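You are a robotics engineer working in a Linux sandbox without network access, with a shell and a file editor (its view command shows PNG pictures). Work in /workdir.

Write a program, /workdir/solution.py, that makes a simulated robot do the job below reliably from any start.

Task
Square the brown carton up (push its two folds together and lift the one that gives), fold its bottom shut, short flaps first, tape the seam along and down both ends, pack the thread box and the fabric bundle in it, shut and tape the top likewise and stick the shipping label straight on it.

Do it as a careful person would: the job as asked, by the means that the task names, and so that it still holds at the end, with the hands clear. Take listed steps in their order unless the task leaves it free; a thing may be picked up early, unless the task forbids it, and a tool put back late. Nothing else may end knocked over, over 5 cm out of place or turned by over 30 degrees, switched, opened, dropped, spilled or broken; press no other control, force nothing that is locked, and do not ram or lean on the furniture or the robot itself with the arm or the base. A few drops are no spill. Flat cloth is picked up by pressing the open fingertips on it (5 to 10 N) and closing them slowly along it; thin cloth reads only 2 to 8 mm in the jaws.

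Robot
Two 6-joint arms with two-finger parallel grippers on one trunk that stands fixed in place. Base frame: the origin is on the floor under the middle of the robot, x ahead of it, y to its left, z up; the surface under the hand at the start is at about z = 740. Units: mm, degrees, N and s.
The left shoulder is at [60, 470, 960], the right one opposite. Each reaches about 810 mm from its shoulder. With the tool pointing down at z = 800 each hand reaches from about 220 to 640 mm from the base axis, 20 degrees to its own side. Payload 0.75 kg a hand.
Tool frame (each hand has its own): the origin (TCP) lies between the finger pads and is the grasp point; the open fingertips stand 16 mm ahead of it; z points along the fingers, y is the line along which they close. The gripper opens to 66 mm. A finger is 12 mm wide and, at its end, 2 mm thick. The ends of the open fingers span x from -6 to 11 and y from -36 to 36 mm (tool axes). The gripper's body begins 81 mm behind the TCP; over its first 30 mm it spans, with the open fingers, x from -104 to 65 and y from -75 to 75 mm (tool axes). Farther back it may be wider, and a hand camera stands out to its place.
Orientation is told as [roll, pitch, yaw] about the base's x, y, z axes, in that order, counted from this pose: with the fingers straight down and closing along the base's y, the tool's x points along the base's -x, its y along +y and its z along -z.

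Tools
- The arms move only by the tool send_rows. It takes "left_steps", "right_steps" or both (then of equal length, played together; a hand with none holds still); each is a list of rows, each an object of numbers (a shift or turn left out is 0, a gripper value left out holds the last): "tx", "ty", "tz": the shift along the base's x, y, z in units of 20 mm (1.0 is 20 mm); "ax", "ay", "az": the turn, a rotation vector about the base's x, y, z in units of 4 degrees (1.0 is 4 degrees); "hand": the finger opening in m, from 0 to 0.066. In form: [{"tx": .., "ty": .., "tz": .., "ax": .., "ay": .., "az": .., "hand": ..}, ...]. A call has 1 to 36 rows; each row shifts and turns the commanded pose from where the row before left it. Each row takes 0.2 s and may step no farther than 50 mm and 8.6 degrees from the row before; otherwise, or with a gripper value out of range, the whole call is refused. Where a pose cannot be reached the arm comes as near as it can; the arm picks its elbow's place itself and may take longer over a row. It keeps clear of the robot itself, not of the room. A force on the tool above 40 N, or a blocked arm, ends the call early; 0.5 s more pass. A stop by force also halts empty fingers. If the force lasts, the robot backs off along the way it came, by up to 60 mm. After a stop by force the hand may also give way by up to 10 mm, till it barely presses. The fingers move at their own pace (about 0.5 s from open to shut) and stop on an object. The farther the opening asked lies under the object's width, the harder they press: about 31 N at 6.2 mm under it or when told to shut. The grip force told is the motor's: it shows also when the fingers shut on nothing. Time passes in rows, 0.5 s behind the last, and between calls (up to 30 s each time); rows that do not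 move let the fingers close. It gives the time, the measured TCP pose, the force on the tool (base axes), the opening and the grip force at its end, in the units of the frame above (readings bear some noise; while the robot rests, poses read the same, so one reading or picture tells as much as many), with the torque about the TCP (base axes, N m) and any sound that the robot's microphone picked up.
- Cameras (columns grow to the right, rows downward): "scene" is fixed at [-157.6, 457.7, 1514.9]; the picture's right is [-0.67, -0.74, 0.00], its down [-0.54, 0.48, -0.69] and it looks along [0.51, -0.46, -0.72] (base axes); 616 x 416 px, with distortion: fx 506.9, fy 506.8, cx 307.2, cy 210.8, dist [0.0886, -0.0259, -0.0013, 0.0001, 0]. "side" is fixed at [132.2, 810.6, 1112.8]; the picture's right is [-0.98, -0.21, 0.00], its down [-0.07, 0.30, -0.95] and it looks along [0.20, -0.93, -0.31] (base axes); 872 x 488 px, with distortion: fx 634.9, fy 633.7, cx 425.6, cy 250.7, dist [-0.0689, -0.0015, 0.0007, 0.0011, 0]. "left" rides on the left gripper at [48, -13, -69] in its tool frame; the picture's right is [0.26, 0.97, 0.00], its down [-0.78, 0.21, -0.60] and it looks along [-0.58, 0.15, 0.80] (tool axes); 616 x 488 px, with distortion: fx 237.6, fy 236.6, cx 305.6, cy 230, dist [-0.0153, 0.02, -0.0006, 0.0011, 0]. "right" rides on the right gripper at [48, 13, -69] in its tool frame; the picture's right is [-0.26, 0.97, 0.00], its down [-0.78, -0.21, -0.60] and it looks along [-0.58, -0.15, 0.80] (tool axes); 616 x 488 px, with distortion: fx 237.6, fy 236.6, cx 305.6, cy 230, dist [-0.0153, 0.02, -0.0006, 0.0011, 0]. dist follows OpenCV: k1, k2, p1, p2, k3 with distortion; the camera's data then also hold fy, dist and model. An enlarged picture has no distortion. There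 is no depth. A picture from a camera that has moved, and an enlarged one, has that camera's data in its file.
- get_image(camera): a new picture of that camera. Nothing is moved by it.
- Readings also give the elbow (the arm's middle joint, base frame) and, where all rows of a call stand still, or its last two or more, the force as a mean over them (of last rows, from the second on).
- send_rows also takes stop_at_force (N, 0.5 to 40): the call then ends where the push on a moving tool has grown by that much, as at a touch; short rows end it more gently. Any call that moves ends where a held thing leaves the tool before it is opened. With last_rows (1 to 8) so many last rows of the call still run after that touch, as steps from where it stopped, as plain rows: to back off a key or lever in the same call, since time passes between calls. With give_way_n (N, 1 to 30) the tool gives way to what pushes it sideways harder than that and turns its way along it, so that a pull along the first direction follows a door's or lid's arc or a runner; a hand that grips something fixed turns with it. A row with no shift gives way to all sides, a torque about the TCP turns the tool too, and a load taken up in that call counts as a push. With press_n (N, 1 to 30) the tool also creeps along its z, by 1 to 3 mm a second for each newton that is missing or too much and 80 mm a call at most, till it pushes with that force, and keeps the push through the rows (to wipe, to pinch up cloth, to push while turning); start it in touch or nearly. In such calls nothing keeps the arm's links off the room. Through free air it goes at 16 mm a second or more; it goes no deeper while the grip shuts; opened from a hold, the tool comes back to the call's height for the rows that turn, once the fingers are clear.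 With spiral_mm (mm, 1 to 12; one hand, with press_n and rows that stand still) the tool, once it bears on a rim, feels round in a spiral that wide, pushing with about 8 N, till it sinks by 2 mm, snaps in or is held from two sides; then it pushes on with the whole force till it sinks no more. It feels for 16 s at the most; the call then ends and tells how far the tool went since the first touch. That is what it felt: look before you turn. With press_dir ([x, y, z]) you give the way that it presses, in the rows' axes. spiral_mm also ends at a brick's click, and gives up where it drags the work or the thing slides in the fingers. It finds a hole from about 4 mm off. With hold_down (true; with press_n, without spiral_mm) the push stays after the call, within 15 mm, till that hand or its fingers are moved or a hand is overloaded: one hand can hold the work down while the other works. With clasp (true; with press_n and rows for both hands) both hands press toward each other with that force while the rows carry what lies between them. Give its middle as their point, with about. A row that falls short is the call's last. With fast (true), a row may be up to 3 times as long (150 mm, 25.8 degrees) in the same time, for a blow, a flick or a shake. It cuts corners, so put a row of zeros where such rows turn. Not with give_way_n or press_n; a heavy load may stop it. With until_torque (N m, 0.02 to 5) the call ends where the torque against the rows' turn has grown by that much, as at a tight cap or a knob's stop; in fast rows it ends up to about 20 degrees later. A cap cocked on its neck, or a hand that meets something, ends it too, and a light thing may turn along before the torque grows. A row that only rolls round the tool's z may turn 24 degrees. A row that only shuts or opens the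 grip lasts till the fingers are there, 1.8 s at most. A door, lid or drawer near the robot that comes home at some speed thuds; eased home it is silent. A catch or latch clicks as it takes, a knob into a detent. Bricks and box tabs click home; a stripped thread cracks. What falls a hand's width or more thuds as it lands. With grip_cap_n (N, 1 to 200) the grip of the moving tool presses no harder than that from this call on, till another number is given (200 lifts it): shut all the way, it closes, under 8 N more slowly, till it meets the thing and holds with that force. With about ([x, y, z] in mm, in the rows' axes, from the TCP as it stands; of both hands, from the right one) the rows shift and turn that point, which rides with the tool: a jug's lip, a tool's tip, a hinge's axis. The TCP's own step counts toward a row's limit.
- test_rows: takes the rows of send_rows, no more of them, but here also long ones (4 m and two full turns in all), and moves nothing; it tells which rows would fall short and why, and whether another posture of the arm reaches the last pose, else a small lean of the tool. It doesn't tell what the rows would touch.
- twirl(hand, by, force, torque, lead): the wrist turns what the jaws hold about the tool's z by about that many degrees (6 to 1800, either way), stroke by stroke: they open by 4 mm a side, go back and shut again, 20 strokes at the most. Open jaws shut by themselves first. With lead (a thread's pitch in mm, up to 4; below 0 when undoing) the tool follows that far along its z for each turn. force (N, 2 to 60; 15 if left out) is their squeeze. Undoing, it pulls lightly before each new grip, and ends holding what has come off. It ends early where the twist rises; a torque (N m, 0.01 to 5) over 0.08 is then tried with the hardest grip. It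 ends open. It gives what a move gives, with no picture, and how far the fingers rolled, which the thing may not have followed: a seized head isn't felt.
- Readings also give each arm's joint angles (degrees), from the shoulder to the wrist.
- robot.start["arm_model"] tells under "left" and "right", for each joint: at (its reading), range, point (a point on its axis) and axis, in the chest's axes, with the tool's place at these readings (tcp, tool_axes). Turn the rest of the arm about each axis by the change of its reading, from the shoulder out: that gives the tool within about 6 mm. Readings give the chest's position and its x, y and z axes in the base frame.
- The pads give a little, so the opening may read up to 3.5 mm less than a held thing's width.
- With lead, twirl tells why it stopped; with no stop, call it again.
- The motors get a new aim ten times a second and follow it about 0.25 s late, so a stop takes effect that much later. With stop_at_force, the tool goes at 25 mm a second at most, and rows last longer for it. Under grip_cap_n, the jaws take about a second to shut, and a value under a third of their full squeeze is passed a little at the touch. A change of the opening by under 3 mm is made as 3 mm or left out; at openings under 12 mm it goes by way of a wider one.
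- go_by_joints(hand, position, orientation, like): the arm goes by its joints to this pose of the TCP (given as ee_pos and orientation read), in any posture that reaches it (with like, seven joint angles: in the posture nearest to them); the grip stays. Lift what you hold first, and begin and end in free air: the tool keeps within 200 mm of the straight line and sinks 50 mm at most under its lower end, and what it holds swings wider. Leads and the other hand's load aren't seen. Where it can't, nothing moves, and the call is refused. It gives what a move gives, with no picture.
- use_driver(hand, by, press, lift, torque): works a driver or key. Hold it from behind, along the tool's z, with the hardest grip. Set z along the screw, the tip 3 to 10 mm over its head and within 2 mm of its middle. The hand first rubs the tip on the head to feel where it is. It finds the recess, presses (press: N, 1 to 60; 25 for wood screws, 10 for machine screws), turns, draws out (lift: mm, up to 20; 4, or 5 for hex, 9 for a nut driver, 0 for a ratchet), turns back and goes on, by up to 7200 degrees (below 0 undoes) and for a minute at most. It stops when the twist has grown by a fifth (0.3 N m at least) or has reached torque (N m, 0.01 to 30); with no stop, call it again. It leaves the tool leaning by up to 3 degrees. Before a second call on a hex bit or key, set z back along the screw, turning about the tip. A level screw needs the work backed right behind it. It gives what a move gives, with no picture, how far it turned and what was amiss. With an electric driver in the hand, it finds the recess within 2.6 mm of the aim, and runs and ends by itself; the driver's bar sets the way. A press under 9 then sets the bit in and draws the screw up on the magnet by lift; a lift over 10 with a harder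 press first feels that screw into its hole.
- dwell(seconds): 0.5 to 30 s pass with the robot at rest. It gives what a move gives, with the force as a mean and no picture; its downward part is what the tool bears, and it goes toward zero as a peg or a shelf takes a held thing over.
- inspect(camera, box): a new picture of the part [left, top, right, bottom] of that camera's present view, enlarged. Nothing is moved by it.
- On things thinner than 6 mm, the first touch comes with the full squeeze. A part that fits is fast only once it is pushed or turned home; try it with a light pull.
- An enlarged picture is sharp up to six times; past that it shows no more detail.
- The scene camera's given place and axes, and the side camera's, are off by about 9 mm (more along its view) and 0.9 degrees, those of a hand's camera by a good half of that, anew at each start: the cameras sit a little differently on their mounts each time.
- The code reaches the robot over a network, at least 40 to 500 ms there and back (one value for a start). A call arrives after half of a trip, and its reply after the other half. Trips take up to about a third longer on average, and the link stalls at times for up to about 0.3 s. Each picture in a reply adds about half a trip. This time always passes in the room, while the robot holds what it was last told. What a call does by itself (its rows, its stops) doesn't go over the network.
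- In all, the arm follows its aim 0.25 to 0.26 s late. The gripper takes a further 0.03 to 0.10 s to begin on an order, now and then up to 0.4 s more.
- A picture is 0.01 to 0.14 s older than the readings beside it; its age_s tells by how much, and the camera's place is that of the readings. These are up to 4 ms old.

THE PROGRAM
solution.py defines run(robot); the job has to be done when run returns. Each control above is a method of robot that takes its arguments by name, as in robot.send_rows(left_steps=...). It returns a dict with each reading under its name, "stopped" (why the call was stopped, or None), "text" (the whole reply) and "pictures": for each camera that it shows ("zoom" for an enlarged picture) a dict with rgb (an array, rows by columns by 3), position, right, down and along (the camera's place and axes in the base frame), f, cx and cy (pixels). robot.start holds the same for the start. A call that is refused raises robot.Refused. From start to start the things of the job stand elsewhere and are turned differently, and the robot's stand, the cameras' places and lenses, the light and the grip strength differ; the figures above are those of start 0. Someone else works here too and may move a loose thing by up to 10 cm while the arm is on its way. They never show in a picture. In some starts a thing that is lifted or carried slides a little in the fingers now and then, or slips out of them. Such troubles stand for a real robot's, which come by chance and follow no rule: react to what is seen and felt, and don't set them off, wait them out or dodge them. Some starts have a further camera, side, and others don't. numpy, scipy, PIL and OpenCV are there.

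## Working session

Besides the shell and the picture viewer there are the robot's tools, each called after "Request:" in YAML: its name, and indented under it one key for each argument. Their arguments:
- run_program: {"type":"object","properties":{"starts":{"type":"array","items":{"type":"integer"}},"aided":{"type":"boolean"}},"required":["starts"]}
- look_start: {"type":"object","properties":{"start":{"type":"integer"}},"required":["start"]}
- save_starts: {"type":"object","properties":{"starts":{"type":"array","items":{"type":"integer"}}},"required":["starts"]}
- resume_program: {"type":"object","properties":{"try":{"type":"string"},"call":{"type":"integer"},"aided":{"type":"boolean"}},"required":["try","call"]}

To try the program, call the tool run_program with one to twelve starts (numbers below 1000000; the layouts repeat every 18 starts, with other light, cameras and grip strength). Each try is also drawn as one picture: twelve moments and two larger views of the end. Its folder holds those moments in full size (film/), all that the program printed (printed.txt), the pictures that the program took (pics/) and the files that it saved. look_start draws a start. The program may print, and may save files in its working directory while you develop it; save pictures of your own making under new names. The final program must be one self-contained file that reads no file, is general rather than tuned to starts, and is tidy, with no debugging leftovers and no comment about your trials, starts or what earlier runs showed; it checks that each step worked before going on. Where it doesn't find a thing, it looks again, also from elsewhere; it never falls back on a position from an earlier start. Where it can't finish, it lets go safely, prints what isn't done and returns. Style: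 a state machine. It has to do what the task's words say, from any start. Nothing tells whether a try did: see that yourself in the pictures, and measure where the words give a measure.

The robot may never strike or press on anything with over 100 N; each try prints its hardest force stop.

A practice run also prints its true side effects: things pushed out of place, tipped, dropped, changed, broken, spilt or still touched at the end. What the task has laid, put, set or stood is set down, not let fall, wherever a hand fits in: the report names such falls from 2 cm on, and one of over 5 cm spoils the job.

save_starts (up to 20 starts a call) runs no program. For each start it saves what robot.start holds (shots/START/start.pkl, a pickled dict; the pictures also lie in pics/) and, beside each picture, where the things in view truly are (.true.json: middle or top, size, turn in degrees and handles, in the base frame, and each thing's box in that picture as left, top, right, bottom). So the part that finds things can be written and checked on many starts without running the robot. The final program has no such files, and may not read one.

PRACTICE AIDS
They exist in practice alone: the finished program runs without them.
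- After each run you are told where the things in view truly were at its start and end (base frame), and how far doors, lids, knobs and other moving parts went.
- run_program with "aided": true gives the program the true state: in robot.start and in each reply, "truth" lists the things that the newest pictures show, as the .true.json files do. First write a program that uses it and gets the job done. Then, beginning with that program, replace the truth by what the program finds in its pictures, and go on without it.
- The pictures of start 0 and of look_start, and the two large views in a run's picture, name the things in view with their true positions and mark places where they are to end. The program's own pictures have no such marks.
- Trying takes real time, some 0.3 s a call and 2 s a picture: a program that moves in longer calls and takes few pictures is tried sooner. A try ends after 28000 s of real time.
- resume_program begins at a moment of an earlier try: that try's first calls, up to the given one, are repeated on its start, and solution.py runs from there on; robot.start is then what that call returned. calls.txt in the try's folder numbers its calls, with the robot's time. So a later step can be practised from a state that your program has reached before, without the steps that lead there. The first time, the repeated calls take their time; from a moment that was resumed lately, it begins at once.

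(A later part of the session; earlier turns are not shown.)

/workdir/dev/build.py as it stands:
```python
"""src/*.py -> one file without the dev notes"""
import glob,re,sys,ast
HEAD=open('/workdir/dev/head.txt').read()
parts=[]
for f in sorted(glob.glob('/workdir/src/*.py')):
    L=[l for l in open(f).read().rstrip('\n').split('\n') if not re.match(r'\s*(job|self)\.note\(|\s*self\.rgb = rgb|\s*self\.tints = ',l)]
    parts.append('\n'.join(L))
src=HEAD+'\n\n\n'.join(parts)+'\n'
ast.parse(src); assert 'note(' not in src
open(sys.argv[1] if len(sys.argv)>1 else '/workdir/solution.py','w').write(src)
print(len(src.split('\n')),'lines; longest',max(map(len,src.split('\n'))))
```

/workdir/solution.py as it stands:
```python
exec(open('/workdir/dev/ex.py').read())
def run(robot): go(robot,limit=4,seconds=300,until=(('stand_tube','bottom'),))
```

```bash
cd /workdir && python3 dev/build.py /tmp/sol.py && wc /tmp/sol.py && sed -n 1,330p /tmp/sol.py
```

```text
1978 lines; longest 149
 1977 12856 99824 /tmp/sol.py
"""Squares a flat carton up, tapes its bottom, packs it, tapes its top and labels it.

A state machine: every state is a function that does one step and returns the next state. After each step,
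look_at_carton sees how far the job has got and picks the step that follows, so one that failed is done again.
Things are found by fitting their faces to the hand cameras' pictures, which also calibrates the soft arms.
Units are mm, degrees and N.
"""

from collections import Counter, namedtuple
from copy import copy
from itertools import product

import cv2
import numpy as np
from scipy.linalg import block_diag
from scipy.spatial.transform import Rotation

# ---------------------------------------------------------------- geometry

EX, EY, EZ = np.eye(3)
DOWN = np.diag([-1.0, 1.0, -1.0])  # tool axes with the fingers straight down
TABLE = 740.0
HANDS = ("left", "right")
SIDE = {"left": 1.0, "right": -1.0}


def vec(*v):
    return np.array(v, float)


def unit(v):
    return np.asarray(v, float) / np.linalg.norm(v)


def sin(degrees):
    return np.sin(np.radians(degrees))


def cos(degrees):
    return np.cos(np.radians(degrees))


def wrap(degrees, period=360.0):
    return (degrees + period / 2) % period - period / 2


def turn(v):
    """Rotation matrix of a rotation vector in degrees."""
    angle = np.linalg.norm(v)
    if angle < 1e-12:
        return np.eye(3)
    x, y, z = np.asarray(v, float) / angle
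    k = np.array([[0, -z, y], [z, 0, -x], [-y, x, 0]])
    return np.eye(3) + sin(angle) * k + (1 - cos(angle)) * k @ k


def turn_of(matrix):
    """Rotation vector, in degrees, of a rotation matrix."""
    return np.degrees(Rotation.from_matrix(matrix).as_rotvec())


def rx(a):
    return turn((a, 0, 0))


def ry(a):
    return turn((0, a, 0))


def rz(a):
    return turn((0, 0, a))


def axes(z, x=None, y=None):
    """Axes with the given z, and x or y as near to the given one as can be."""
    z = unit(z)
    if x is None:
        x = np.cross(y, z)
    x = unit(x - z * (z @ x))
    return np.column_stack([x, np.cross(z, x), z])


def heading(v):
    return float(np.degrees(np.arctan2(v[1], v[0])))


class Pose:
    """A place p and axes R; `a @ b` is pose b, given in a, seen from outside a.

    A hand's pose may also hold the push that it is to give there: a force and its moment about p.
    """

    def __init__(self, p=(0, 0, 0), R=None, push=(0, 0, 0, 0, 0, 0)):
        self.p = np.array(p, float)
        self.R = np.eye(3) if R is None else np.array(R, float)
        self.push = np.array(push, float)

    def __matmul__(self, other):
        return Pose(self.p + self.R @ other.p, self.R @ other.R)

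    def __call__(self, points):
        return self.p + np.asarray(points, float) @ self.R.T

    def inv(self):
        return Pose(-self.R.T @ self.p, self.R.T)

    def shifted(self, v):
        return Pose(self.p + v, self.R, self.push)

    def pushing(self, force, point=None):
        lever = np.zeros(3) if point is None else point - self.p
        return Pose(self.p, self.R, np.r_[force, np.cross(lever, force)])

    def turned(self, v, about=None):
        about = self.p if about is None else about
        return Pose(about + turn(v) @ (self.p - about), turn(v) @ self.R)

    def toward(self, other, share):
        spin = turn(share * turn_of(other.R @ self.R.T))
        return Pose(self.p + share * (other.p - self.p), spin @ self.R, self.push + share * (other.push - self.push))

    def gap(self, other):
        """Distance and angle to another pose."""
        return np.linalg.norm(other.p - self.p), np.linalg.norm(turn_of(other.R @ self.R.T))

    @property
    def yaw(self):
        return heading(self.R[:, 0])


def flat_pose(x, y, yaw, z=TABLE):
    return Pose((x, y, z), rz(yaw))


def block(low, high):
    """The eight corners of a box."""
    return np.array([(x, y, z) for x in (low[0], high[0]) for y in (low[1], high[1])
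                     for z in (low[2], high[2])], float)


# ---------------------------------------------------------------- arms

TIP = 16.0        # fingertips ahead of the TCP
WIDE = 66.0       # widest opening
FOREARM, WRIST = 300.0, 199.7
UPPER_ARM = vec(60, 0, 300)
LINK_TO_TOOL = np.array([[0, 0, 1.0], [0, 1, 0], [-1, 0, 0]])
STIFFNESS = vec(145, 210, 430, 55, 60, 22)  # N m per radian
JOINT_RANGE = np.array([[-175, 175], [-104, 70], [2, 178], [-175, 175], [-105, 126], [-175, 175.0]])

HAND_OUTLINE = np.vstack([block(*part) for part in (
    ((-28, -75, -106), (25, 75, -84)), ((-25, -28, -210), (25, 28, -150)), ((-104, -22, -128), (-62, 22, -81)),
    ((44, -22, -84), (65, 22, -64)), ((-14, -60, -45), (18, 60, -45)), ((-5, -36, 0), (5, 36, TIP)))])
HAND_BALLS = np.array([(0, 0, -10), (0, 45, -92), (0, -45, -92), (-75, 0, -105), (40, 0, -80), (0, 0, -170)])
BALL = 37.0           # the radius of these balls, which fill the hand
CLUTTER = TABLE + 80  # all that lies about is lower than this


class Trouble(Exception):
    """A step did not come out as it should."""


def shoulder(hand):
    return vec(60, 470 * SIDE[hand], 960)


def links(hand, q):
    """Axes of the upper arm, the forearm and the hand at the joint angles q."""
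    s = -SIDE[hand]
    upper = rz(s * q[0]) @ ry(q[1])
    fore = upper @ ry(q[2] - 90)
    return upper, fore, fore @ rx(s * q[3]) @ ry(q[4]) @ rx(s * q[5])


def forward(hand, q):
    """Tool pose at the joint angles q."""
    upper, fore, link = links(hand, q)
    p = shoulder(hand) + upper @ UPPER_ARM + fore[:, 0] * FOREARM + link[:, 0] * WRIST
    return Pose(p, link @ LINK_TO_TOOL)


def inverse(hand, pose):
    """Joint angles for a tool pose (elbow up, wrist bent forward), or None out of reach."""
    s = -SIDE[hand]
    link = pose.R @ LINK_TO_TOOL.T
    wrist = pose.p - WRIST * link[:, 0] - shoulder(hand)
    out, span, upper = np.hypot(*wrist[:2]), np.linalg.norm(wrist), np.linalg.norm(UPPER_ARM)
    bend = (upper ** 2 + span ** 2 - FOREARM ** 2) / (2 * upper * span)
    if abs(bend) > 1:
        return None
    rise = np.degrees(np.arctan2(wrist[2], out) + np.arccos(bend))
    lean = 90 - rise - np.degrees(np.arctan2(UPPER_ARM[0], UPPER_ARM[2]))
    pitch = -heading((out - upper * cos(rise), wrist[2] - upper * sin(rise)))
    m = (rz(heading(wrist)) @ ry(pitch)).T @ link
    return vec(s * heading(wrist), lean, pitch - lean + 90, s * heading((-m[2, 0], m[1, 0])),
               np.degrees(np.arccos(np.clip(m[0, 0], -1, 1))), s * heading((m[0, 2], m[0, 1])))


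def skew(hand, q, offsets):
    """Where the tool is, seen from where it is read, if the joints truly stand by these offsets beyond q."""
    return forward(hand, q).inv() @ forward(hand, q + offsets)


def ease(hand, pose):
    """Degrees to spare at the tightest joint, a stretched arm and a straight wrist included."""
    q = inverse(hand, pose)
    if q is None:
        return -90.0
    return float(min((q - JOINT_RANGE[:, 0]).min(), (JOINT_RANGE[:, 1] - q).min(), q[4] - 8, q[2] - 18))


def easiest(hand, way, holds, enough=15.0):
    """The first of the holds with which the hand follows a thing's way with ease, else the best."""
    return max(holds, key=lambda hold: min(enough, *(ease(hand, pose @ hold) for pose in way)))


def slack(hand, q, trend):
    """By how much the soft joints must be told beyond q: their sag, and their friction along the trend."""
    upper, fore, link = links(hand, np.r_[0, q[1:]])
    load = (upper @ UPPER_ARM)[0] / 300 + 0.55 * fore[0, 0] + 0.15 * link[0, 0]
    sag = vec(0, -1.32 * load, -0.3 * fore[0, 0], 0, 0, 0)
    return sag + 0.9 * trend * vec(0.17, 0.42 + 0.67 * abs(load), 0.42, 0.24, 0.28, 0.17)


def strain(hand, q, push):
    """By how much the joints must be told beyond q for the tool to give a push."""
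    s = -SIDE[hand]
    upper, fore, link = links(hand, q)
    from_wrist = WRIST * link[:, 0]
    from_elbow = from_wrist + FOREARM * fore[:, 0]
    levers = [from_elbow + upper @ UPPER_ARM] * 2 + [from_elbow] + [from_wrist] * 3
    hinges = [s * EZ, upper[:, 1], upper[:, 1], s * fore[:, 0], (fore @ rx(s * q[3]))[:, 1], s * link[:, 0]]
    torques = np.sum(hinges * (np.cross(levers, push[:3]) + push[3:]), axis=1) / 1000
    return np.degrees(torques / STIFFNESS)


def tool(point, R, at=(0, 0, TIP)):
    """The tool pose with axes R that has its own point `at` (the fingertips' middle) at `point`."""
    return Pose(np.asarray(point, float) - R @ np.asarray(at, float), R)


def leaning(toward, angle, camera):
    """Tool axes, fingers down, with the wrist leaning toward one side and the camera on another."""
    return axes(-unit(toward) * sin(angle) - EZ * cos(angle), x=camera)


def line(start, goal, count):
    return [start.toward(goal, (i + 1) / count) for i in range(count)]


def rows_for(start, goal, step=25.0, spin=6.0):
    distance, angle = start.gap(goal)
    return int(np.ceil(max(distance / step, angle / spin, np.linalg.norm((goal.push - start.push)[:3]) / 2.5)))


def sweep(hand, start, goal):
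    """The poses from start to goal with the joints turning evenly; None if either is out of reach."""
    a, b = inverse(hand, start), inverse(hand, goal)
    if a is None or b is None:
        return None
    probe = [forward(hand, a + (b - a) * i / 12) for i in range(13)]
    gaps = np.array([p.gap(q) for p, q in zip(probe, probe[1:])]).max(0) * 12
    count = 1 + int(max(gaps[0] / 38, gaps[1] / 7.5))
    return [forward(hand, a + (b - a) * (i + 1) / count) for i in range(count)]


def room_between(paths):
    """The least gap between the hands on two paths that are played together."""
    rows = range(max(map(len, paths.values())))
    a, b = (np.array([path[min(i, len(path) - 1)](HAND_BALLS) for i in rows]) for path in paths.values())
    return np.linalg.norm(a[:, :, None] - b[:, None], axis=3).min() - 2 * BALL


class Drive:
    """Turns the poses wanted of one hand into the poses that it has to be told."""

    def __init__(self, hand):
        self.hand = hand
        self.weight, self.weight_at, self.offsets = 0.0, np.zeros(3), np.zeros(6)
        self.told = self.bias = self.give = self.q = self.trend = None

    def restart(self, reading):
        self.told, self.bias, self.give = reading, Pose(), Pose()
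        self.q, self.trend = inverse(self.hand, reading), np.zeros(6)

    def follow(self, pose):
        q = inverse(self.hand, pose)
        if q is not None:
            q = q - self.offsets
            strained = q + strain(self.hand, q, pose.push + pose.pushing(self.weight * EZ, pose(self.weight_at)).push)
            change = wrap(strained - (strained if self.q is None else self.q))
            moved = np.abs(change) > 0.2
            self.trend = np.where(moved, np.sign(change), self.trend)
            self.q = strained - np.where(moved, 0, change)
            told = strained + slack(self.hand, q, self.trend)
            self.give = pose.inv() @ forward(self.hand, told)
        led = pose @ self.give
        return Pose(led.p + self.bias.p, led.R @ self.bias.R)

    def learn(self, pose):
        """The hand, free of touch, has come to this pose for what it was told."""
        self.q, self.bias = None, Pose()
        plain = self.follow(pose)
        self.bias = Pose(self.told.p - plain.p, plain.R.T @ self.told.R)


class Arms:
    """Moves both arms; keeps where the hands are (at) and the poses last wanted (aim)."""

    def __init__(self, robot):
        self.robot = robot
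        self.reading, self.at, self.force, self.opening, self.joints = {}, {}, {}, {}, {}
        self.drives = {h: Drive(h) for h in HANDS}
        self.sounds = []
        self.obstacle = Pose(), np.zeros(3)  # the carton: its place on the table, and how far it reaches from there
        self.read(robot.start)
        self.aim = dict(self.at)
        for h, drive in self.drives.items():
            drive.restart(self.reading[h])
            drive.told = drive.follow(self.at[h])

    def read(self, reply):
        self.reply = reply
        self.sounds += str(reply.get("heard") or "").replace(",", " ").split()
        for hand in HANDS:
            angles = Rotation.from_euler("xyz", reply[hand + "_orientation"], degrees=True)
            self.reading[hand] = Pose(reply[hand + "_ee_pos"], angles.as_matrix() @ DOWN)
            self.force[hand] = vec(*reply[hand + "_ft_force"])
            self.opening[hand] = reply[hand + "_grip_width"]
            self.joints[hand] = np.delete(reply[hand + "_joint angles"], 2)
```

```bash
cd /workdir && python3 dev/build.py && sed -n 330,720p /tmp/sol.py
```

```text
1978 lines; longest 149
            self.joints[hand] = np.delete(reply[hand + "_joint angles"], 2)
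            self.at[hand] = self.reading[hand] @ skew(hand, self.joints[hand], self.drives[hand].offsets)

    def correct(self, hand, offsets):
        """From now on the joints are taken to stand by these offsets beyond their readings. Nothing moves."""
        drive, aim = self.drives[hand], self.aim[hand]
        change = skew(hand, self.joints[hand] + drive.offsets, offsets - drive.offsets)
        drive.offsets, self.at[hand] = offsets, self.at[hand] @ change
        self.aim[hand] = Pose((aim @ change).p, aim.R @ change.R, aim.push)

    def tip(self, hand):
        return self.at[hand]((0, 0, TIP))

    def lead(self, hand):
        """How far the wanted place lies from the one that is read."""
        return self.aim[hand].p - self.at[hand].p

    def carry(self, hand, weight, at=(0, 0, 0)):
        """From now on the hand bears this weight at this point of its own."""
        self.drives[hand].weight, self.drives[hand].weight_at = weight, np.asarray(at, float)

    def play(self, paths, grips=None, **options):
        """Runs a row or more for each pose of the paths. Returns whether all rows ran."""
        grips = grips or {}
        rows = {h: [] for h in paths}
        longest = max(map(len, paths.values()))
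        for poses in zip(*(path + path[-1:] * (longest - len(path)) for path in paths.values())):
            legs = {h: (self.drives[h].told, self.drives[h].follow(p)) for h, p in zip(paths, poses)}
            parts = 1 + int(max(max(d / 49, a / 8.4) for d, a in (a.gap(b) for a, b in legs.values())))
            for h, (before, after) in legs.items():
                step = np.r_[(after.p - before.p) / 20, turn_of(after.R @ before.R.T) / 4] / parts
                row = dict(zip(("tx", "ty", "tz", "ax", "ay", "az"), step.tolist()))
                if h in grips:
                    row["hand"] = float(np.clip(grips[h], 0, WIDE)) / 1000
                rows[h] += [row] * parts
                self.drives[h].told = after
        self.aim.update({h: path[-1] for h, path in paths.items()})
        for first in range(0, len(next(iter(rows.values()))), 36):
            self.read(self.robot.send_rows(**{h + "_steps": r[first:first + 36] for h, r in rows.items()}, **options))
            if self.reply["stopped"] or any("out of reach" in key for key in self.reply):
                self.aim = dict(self.at)
                for h in HANDS:
                    self.drives[h].restart(self.reading[h])
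                if "left the tool" in (self.reply["stopped"] or ""):
                    raise Trouble("a thing slipped out of the fingers")
                return False
        return True

    def move(self, goals, step=25.0, spin=6.0, rows=1, grips=None, **options):
        """Takes the hands together, on straight lines, through their poses (one or a list each)."""
        goals = {h: g if isinstance(g, list) else [g] for h, g in goals.items()}
        paths = {h: [self.aim[h]] for h in goals}
        for leg in zip(*goals.values()):
            count = max(rows, *(rows_for(paths[h][-1], goal, step, spin) for h, goal in zip(goals, leg)))
            for h, goal in zip(goals, leg):
                paths[h] += line(paths[h][-1], goal, count)
        return self.play({h: p[1:] for h, p in paths.items()}, grips, **options)

    def shift(self, shifts, **options):
        return self.move({h: self.aim[h].shifted(v) for h, v in shifts.items()}, **options)

    def grip(self, grips, rows=4, **options):
        return self.move({h: self.aim[h] for h in grips}, rows=rows, grips=grips, **options)

    def swing(self, goals, grips=None):
        """Takes the hands through free air with their joints turning evenly."""
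        paths = {h: sweep(h, self.aim[h], goal) for h, goal in goals.items()}
        return self.play(paths, grips) if all(paths.values()) else self.move(goals, grips=grips)

    def room_from_carton(self, poses):
        """How near a hand comes to the carton at these poses."""
        place, reach = self.obstacle
        beyond = np.abs(place.inv()(np.vstack([pose(HAND_OUTLINE) for pose in poses]))) - reach
        return np.min(np.linalg.norm(np.maximum(beyond, 0), axis=1) + np.minimum(beyond.max(axis=1), 0))

    def clearance(self, poses):
        """How near a hand comes, at these poses, to the carton or to what lies about."""
        return min(self.room_from_carton(poses), *(pose(HAND_OUTLINE)[:, 2].min() - CLUTTER for pose in poses))

    def route(self, hand, goal, margin):
        """A way to the goal: straight up, across and straight down, no higher than it has to be."""
        start, best = Pose(self.aim[hand].p, self.aim[hand].R), None
        for up, down in sorted(product(range(0, 201, 40), repeat=2), key=sum):
            high, over = start.shifted(up * EZ), goal.shifted(down * EZ)
            across = sweep(hand, high, over)
            if across and min(ease(hand, high) if up else 1, ease(hand, over) if down else 1) > 0:
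                room = self.clearance([high] + across)
                if best is None or room > best[0] + 2:
                    best = room, line(start, high, up // 20) + across + [over] + line(over, goal, down // 20)
                if room > margin:
                    break
        if best is None:
            raise Trouble("the %s hand cannot get there" % hand)
        return best[1]

    def travel(self, goals, grips=None, margin=20.0):
        """Takes the hands to free places, clear of the carton and of each other, and settles them there."""
        for _ in range(3):
            paths = {h: self.route(h, goal, margin) for h, goal in goals.items()}
            if len(paths) > 1:
                timings = [{**paths, h: [self.aim[h]] * wait + paths[h]} for wait in (0, 4, 8, 16) for h in HANDS]
                paths = max(timings, key=lambda timing: min(round(room_between(timing)), 35))
            if self.play(paths, grips):
                return self.settle(goals)
            self.shift({h: 25 * EZ for h in goals})
            self.settle(goals)
        raise Trouble("the way is blocked")

    def settle(self, hands, within=3.0):
        """In free air: learns what is left of the joints' give and corrects for it."""
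        goals = {h: self.aim[h] for h in hands}
        for _ in range(2):
            off = {h: g for h, g in goals.items() if max(g.gap(self.at[h]) * vec(1, 2.5)) > within}
            for h in off:
                self.drives[h].learn(self.at[h])
                self.aim[h] = self.at[h]
            if not off or not self.move(off, rows=2, step=12):
                return

    def feel(self, ways, reach, step=3.0):
        """Steps each hand along its way till it stays behind, and aims it there. Returns whether all did."""
        ways = dict(ways)
        for _ in range(int(reach / step)):
            before = dict(self.at)
            if not self.shift({h: step * way for h, way in ways.items()}):
                return False
            for h, way in list(ways.items()):
                if (self.at[h].p - before[h].p) @ way < 0.45 * step and self.lead(h) @ way > 0.6 * step:
                    self.aim[h] = self.aim[h].shifted(-(self.lead(h) @ way) * way)
                    del ways[h]
            if not ways:
                return True
        return False


# ---------------------------------------------------------------- the things of the job

CARD = 3.5                      # thickness of the carton's board
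HALF = vec(105, 75)             # half the inner length and width
HEIGHT = 101.0                  # of the walls
FLAP = 76.0
# A standing carton's frame has its origin level with the upper hinges, x along the seam and away from the robot.
# Each upper flap: its turn about z, the hinge's distance and height, half its length.
FLAPS = {"left": (0, 75, 0, 102), "right": (180, 75, 0, 102), "far": (-90, 105, -4, 72), "near": (90, 105, -4, 72)}


def flap(name, angle):
    """A flap's frame: x along its hinge, y out through it, z to its edge. It is upright at 0 and shut at 90."""
    spin, out, height, _ = FLAPS[name]
    return Pose(R=rz(spin)) @ Pose((0, out, height), rx(angle))


# The tape gun's frame has its origin in its middle, x along the handle to the nose and z up as it lies.
ROLLER = vec(141.5, -50.5, 0)
ROLLER_RADIUS = 12.0
HUB = vec(36, 9.5, 26)  # the top of the roll's red middle
GUN_PITCH = 54.5  # by which it tips in the hand as it is lifted
GUN_WEIGHT, GUN_BALANCE = 4.0, vec(20, 0, 0)
NOSE_DOWN = np.array([[0, 1.0, 0], [0, 0, -1], [-1, 0, 0]])  # its axes, upright over the seam, in the carton's frame


# What a camera is to find is given as flat, convex faces: an array of faces by corners by coordinates.

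def box_faces(low, high):
    return block(low, high)[[[0, 1, 3, 2], [4, 6, 7, 5], [0, 4, 5, 1], [2, 3, 7, 6], [1, 5, 7, 3]]]


def carton_faces(wall, upper, lower=0.0):
    """The standing carton with its short walls at this angle to the long ones, and its flaps at these angles."""
    slant, faces = vec(cos(wall), sin(wall), 0), []
    for (spin, _, height, half), angle in zip(FLAPS.values(), upper):
        long, side = height == 0, cos(spin) - sin(spin)
        along, out = (EX, side * EY) if long else (slant, side * vec(sin(wall), -cos(wall), 0))
        middle = side * (HALF[1] * slant if long else HALF[0] * EX) - HEIGHT / 2 * EZ
        spans = [(middle + CARD / 2 * out + HEIGHT / 2 * EZ, -HEIGHT * EZ, half + 4.5)]
        for up, bend in ((EZ, angle), (-EZ, lower)):
            root = middle + (HEIGHT / 2 + height) * up + CARD / 2 * (cos(bend) * out + sin(bend) * up)
            spans.append((root, FLAP * (cos(bend) * up - sin(bend) * out), half))
        faces += [[root - width * along, root + width * along, root + span + width * along, root + span - width * along]
                  for root, span, width in spans]
    return np.array(faces)


def lying_faces(wall):
    """The open carton on a long wall: its frame has its origin under that wall's middle and x along the bore."""
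    wall = max(wall, 0)
    middle = Pose((-HEIGHT / 2, -HALF[1] * cos(wall), CARD + HALF[1] * sin(wall)), axes(-EX, x=-EY))
    return middle(carton_faces(wall, np.zeros(4)))


def tipped_faces(*flaps):
    """The carton on a short wall: its frame has its origin in its middle and x toward the taped bottom."""
    return Pose(-HEIGHT / 2 * EX, axes(-EX, x=EZ))(carton_faces(90, flaps, 90))


def gun_faces():
    """The gun's red parts: its handle and the hub of its roll."""
    handle = box_faces((-153, -27, -16), (-23, -7, 14))
    return np.vstack([handle[:, [0, 1, 2, 3] + [3] * 16], [HUB + [36 * rz(angle) @ EX for angle in range(0, 360, 18)]]])


def web_faces():
    """The tape where it comes to the gun's roller and runs round it."""
    path = [ROLLER[:2] + (ROLLER_RADIUS + 1) * vec(cos(a), sin(a)) for a in np.linspace(-145, 40, 8)]
    path.insert(0, path[0] + (-23, 33))
    return np.array([[(*a, -24), (*a, 24), (*b, 24), (*b, -24)] for a, b in zip(path, path[1:])])


def finger_faces(opening, back=36.0):
    """Both fingers, from their tips so far back, in the tool's frame."""
    tip = [(x, y, TIP) for x in (-3.3, 7.4) for y in (0, 2)]
    base = [(x, y, TIP - back) for x in (-3.3 - 0.16 * back, 7.4 + 0.25 * back) for y in (0, 2 + 0.35 * back)]
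    finger = (np.array(base + tip) + (0, opening / 2, 0))[[[0, 1, 5, 4], [2, 3, 7, 6], [0, 2, 6, 4], [1, 3, 7, 5]]]
    return np.vstack([finger, finger * (1, -1, 1)])


class Shape:
    """A thing that stands on the table, told by values: its x, y and yaw, then the angles of its hinges.

    own(*angles) gives its faces in its own frame, which is at this height. The angles are mostly near one of the
    usual sets, by about their spreads; those with a range may be anywhere in it.
    """

    def __init__(self, own, height, colour, period=180, usual=((),), spreads=(), ranges=()):
        self.own, self.height, self.colour, self.period, self.usual = own, height, colour, period, usual
        self.spreads, self.ranges = vec(20, 20, 10, *spreads), dict(ranges)

    def pose(self, values):
        return flat_pose(*values[:3], self.height)

    def faces(self, values):
        return self.pose(values)(self.own(*values[3:]))


def standing(height, lower):
    usual = [(90, 0, 0, 0, 0), (90, -22, -32, -5, -5), (90, -22, -32, 76, 76), (90, 53, 53, 80, 80), (90, 90, 90, 90, 90)]
    return Shape(lambda wall, *flaps: carton_faces(wall, flaps, lower), height, "brown", 180, usual, (3, 10, 10, 10, 10),
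                 dict.fromkeys(range(4, 8), range(-42, 91, 6)))


STANCES = {
    "lying": Shape(lying_faces, TABLE, "brown", 180, [(0,), (22,), (55,), (88,)], [12], {3: range(0, 101, 10)}),
    "bottom": standing(TABLE + FLAP - 1 + HEIGHT, 0),
    "tipped": Shape(tipped_faces, TABLE + CARD + HALF[0], "brown", 360, [(0, 0, 0, 0)], [4] * 4),
    "top": standing(TABLE + CARD + HEIGHT, 90)}
TALLEST = {"lying": 160, "bottom": 256, "tipped": 220, "top": 184}
THINGS = {
    "thread box": Shape(lambda: box_faces((-62.5, -26, 0), (62.5, 26, 44)), TABLE, "teal"),
    "fabric bundle": Shape(lambda: np.vstack([box_faces((x, -27, 31), (x + 46, 27, 38)) for x in (-65, 19)]), TABLE, "red"),
    "tape gun": Shape(gun_faces, TABLE + 29, "red", 360),
    "label": Shape(lambda: box_faces((-57, -38, 0), (57, 38, 0))[4:], TABLE + 75, "white")}
STUCK_LABEL = Shape(THINGS["label"].own, TABLE + 2 * CARD + HEIGHT, "white")
Held = namedtuple("Held", "faces colour spreads")  # a thing that rides with a hand: its faces in the tool's frame


# ---------------------------------------------------------------- fitting faces to pictures

BLUR = 0.7  # pixels by which a thing's colour ends short of its outline


def ramp(values, low, high):
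    return np.clip((values - low) / (high - low), 0, 1)


def sample(image, points):
    """The image's values at an array of rows by columns of points."""
    points = points.astype(np.float32)
    return cv2.remap(image, points[..., 0], points[..., 1], cv2.INTER_LINEAR, borderMode=cv2.BORDER_REPLICATE)


def mount_of(hand):
    """Where a hand's camera is meant to sit, in the tool's frame."""
    side = SIDE[hand]
    return Pose((47.8, -13.4 * side, -68.5), axes((-0.577, 0.155 * side, 0.802), x=vec(0.259 * side, 0.966, 0)))


class Calibration:
    """What the pictures have told of each arm's errors, in degrees: six of its joints and three of its camera."""

    def __init__(self):
        blocks = []
        for hand in HANDS:
            q = inverse(hand, Pose((380, 150 * SIDE[hand], 850), DOWN))
            shifts = np.array([forward(hand, q + e[:6]).p - forward(hand, q).p for e in np.eye(9)]) / 5
            blocks.append(np.linalg.inv(np.diag(vec(1.3, 0.9, 0.8, 2.8, 1.5, 2.6, 0.4, 0.4, 0.4) ** -2) + shifts @ shifts.T))
        self.errors, self.prior = np.zeros(18), block_diag(*blocks)
        self.root = np.linalg.cholesky(self.prior)  # of the errors' covariance
        self.seats = {hand: [] for hand in HANDS}   # the camera's places as the fingertips have shown them

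    def of(self, hand, change=0.0):
        return (self.errors + change).reshape(2, 9)[HANDS.index(hand)]

    def mount(self, hand, change=0.0):
        seat = np.median(self.seats[hand], axis=0) if self.seats[hand] else mount_of(hand).p
        return Pose(seat, mount_of(hand).R).turned(self.of(hand, change)[6:], vec(0, 0, TIP))

    def camera(self, hand, read, q):
        """The camera's pose for these readings, and how it sways with what is not known yet."""
        here, *others = [read @ skew(hand, q, self.of(hand, change)[:6]) @ self.mount(hand, change)
                         for change in np.vstack([np.zeros(18), 0.01 * self.root.T])]
        return here, 100 * np.array([np.r_[off.p, turn_of(off.R)] for off in (here.inv() @ other for other in others)]).T

    def learn(self, change, covariance):
        self.errors = self.errors + self.root @ change
        self.root = np.linalg.cholesky(self.root @ covariance @ self.root.T + 0.003 * self.prior)


class View:
    """A hand camera's picture without its distortion, told apart by colours."""

    def __init__(self, picture, hand, opening, joints, calibration):
        self.f, self.centre = picture["f"], vec(picture["cx"], picture["cy"])
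        lens = np.array([[self.f, 0, self.centre[0]], [0, self.f, self.centre[1]], [0, 0, 1]])
        given = lens * [[1, 1, 1], [1, picture.get("fy", self.f) / self.f, 1], [1, 1, 1]]
        rgb = cv2.undistort(np.array(picture["rgb"]), given, np.array(picture.get("dist", np.zeros(5)), float), None, lens)
        self.size = vec(rgb.shape[1], rgb.shape[0])
        read = Pose(picture["position"], axes(picture["along"], x=vec(*picture["right"]))) @ mount_of(hand).inv()
        self.camera, self.sway = calibration.camera(hand, read, joints)
        self.mount, self.play = calibration.mount(hand), np.repeat((2.0, 0.45), 3)
        red, green, blue = np.moveaxis(np.log(cv2.GaussianBlur(rgb.astype(np.float32), (0, 0), 0.7) + 8), 2, 0)
        light, warmth, redness = (red + green + blue) / 3, red - blue, red - green
        grey = (np.abs(warmth) < 0.3) & (np.abs(redness) < 0.2) & (light > 4.4)
        if grey.mean() > 0.03:
            warmth, redness = warmth - np.median(warmth[grey]), redness - np.median(redness[grey])
        self.shades = np.dstack([light, warmth, redness])
        self.colours = {"brown": ramp(warmth, 0.28, 0.55) * ramp(redness, 0.85, 0.65), "red": ramp(redness, 0.55, 0.85),
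                        "teal": ramp(redness, -0.2, -0.45), "white": ramp(light, 4.4, 5.3) * ramp(np.abs(warmth), 0.6, 0.4),
                        "black": ramp(light, 4.55, 4.15) * ramp(np.abs(warmth), 0.6, 0.35)}
        fingers = cv2.dilate(self.paint(self.mount.inv()(finger_faces(opening, 62))), np.ones((9, 9), np.uint8)) > 0
        robot = (fingers | (self.colours["black"] > 0.6)).astype(np.float32)
        self.hidden = {**dict.fromkeys(self.colours, robot), "white": fingers.astype(np.float32), "black": 0 * robot}

    def seen_from(self, camera, play=(0.5, 0.3)):
        """The same picture with the camera's pose known but for this play, in mm and degrees."""
        view = copy(self)
        view.camera, view.sway, view.play = camera, 0 * self.sway, np.repeat(play, 3)
        return view

    def project(self, points):
        """Where points of the camera's frame lie in the picture."""
        return self.centre + self.f * points[..., :2] / np.maximum(points[..., 2:], 4)

    def paint(self, faces):
        mask = np.zeros(self.size[::-1].astype(int), np.uint8)
        for face in self.project(faces):
            cv2.fillConvexPoly(mask, np.round(face * 16).astype(np.int32), 1, shift=4)
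        return mask

    def depth(self, faces, points):
        """How far off the nearest of the faces is behind each of these points of the picture."""
        rays = np.column_stack([(points - self.centre) / self.f, np.ones(len(points))])
        normals = np.cross(faces[:, 1] - faces[:, 0], faces[:, 2] - faces[:, 1])
        offsets = np.sum(normals * faces[:, 0], axis=1)
        sides = np.cross(faces, np.roll(faces, -1, axis=1)) * np.sign(offsets)[:, None, None]
        slopes = normals @ rays.T
        inside = (sides @ rays.T >= 0).all(axis=1) & (slopes != 0)
        return np.where(inside, offsets[:, None] / np.where(inside, slopes, 1), np.inf).min(axis=0)

    def edges(self, faces):
        """Points on the visible edges: their shares of the corners, places, normals, and whether they are outline."""
        corners = faces.reshape(-1, 3)
        index = np.arange(len(corners)).reshape(faces.shape[:2])
        a, b = index.ravel(), np.roll(index, -1, axis=1).ravel()
        length = np.linalg.norm(self.project(corners[a]) - self.project(corners[b]), axis=1)
        counts = np.ceil(np.minimum(length / 7, 60)).astype(int)
        a, b = np.repeat(a, counts), np.repeat(b, counts)
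        share = np.concatenate([(np.arange(n) + 0.5) / max(n, 1) for n in counts])[:, None]
        spots = corners[a] + share * (corners[b] - corners[a])
        points = self.project(spots)
        normals = (self.project(spots + 1e-3 * (corners[b] - corners[a])) - points) @ [[0, -1], [1, 0]]
        normals /= np.linalg.norm(normals, axis=1, keepdims=True) + 1e-12
        here, before, behind = self.depth(faces, np.vstack([points, points + 2.5 * normals, points - 2.5 * normals])).reshape(3, -1)
        before, behind = np.isfinite(before), np.isfinite(behind)
        keep = (spots[:, 2] > 25) & (here > spots[:, 2] - 3) & (before | behind) & (np.abs(points - self.size / 2) < self.size / 2 - 9).all(axis=1)
        normals[before] *= -1
        return (a[keep], b[keep], share[keep]), points[keep], normals[keep], (before != behind)[keep]

    def outline(self, faces):
        """Points on the faces' outline, in the camera's frame, and their normals in the picture."""
        (a, b, share), _, normals, outline = self.edges(faces)
        corners = faces.reshape(-1, 3)
        return (corners[a] + share * (corners[b] - corners[a]))[outline], normals[outline]

    def steps(self, colour, points, normals, outline, reach):
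        """How much like an edge the picture is at each pixel along the normals; nan where that can't be seen."""
        spots = points[:, None] + (np.arange(-reach - 2, reach + 3) - BLUR * outline[:, None])[..., None] * normals[:, None]
        like, shades, hidden = (sample(image, spots) for image in (self.colours[colour], self.shades, self.hidden[colour]))

        def drop(v):
            return (v[:, :-4] + 1.5 * v[:, 1:-3] - 1.5 * v[:, 3:-1] - v[:, 4:]) / 2.5
```

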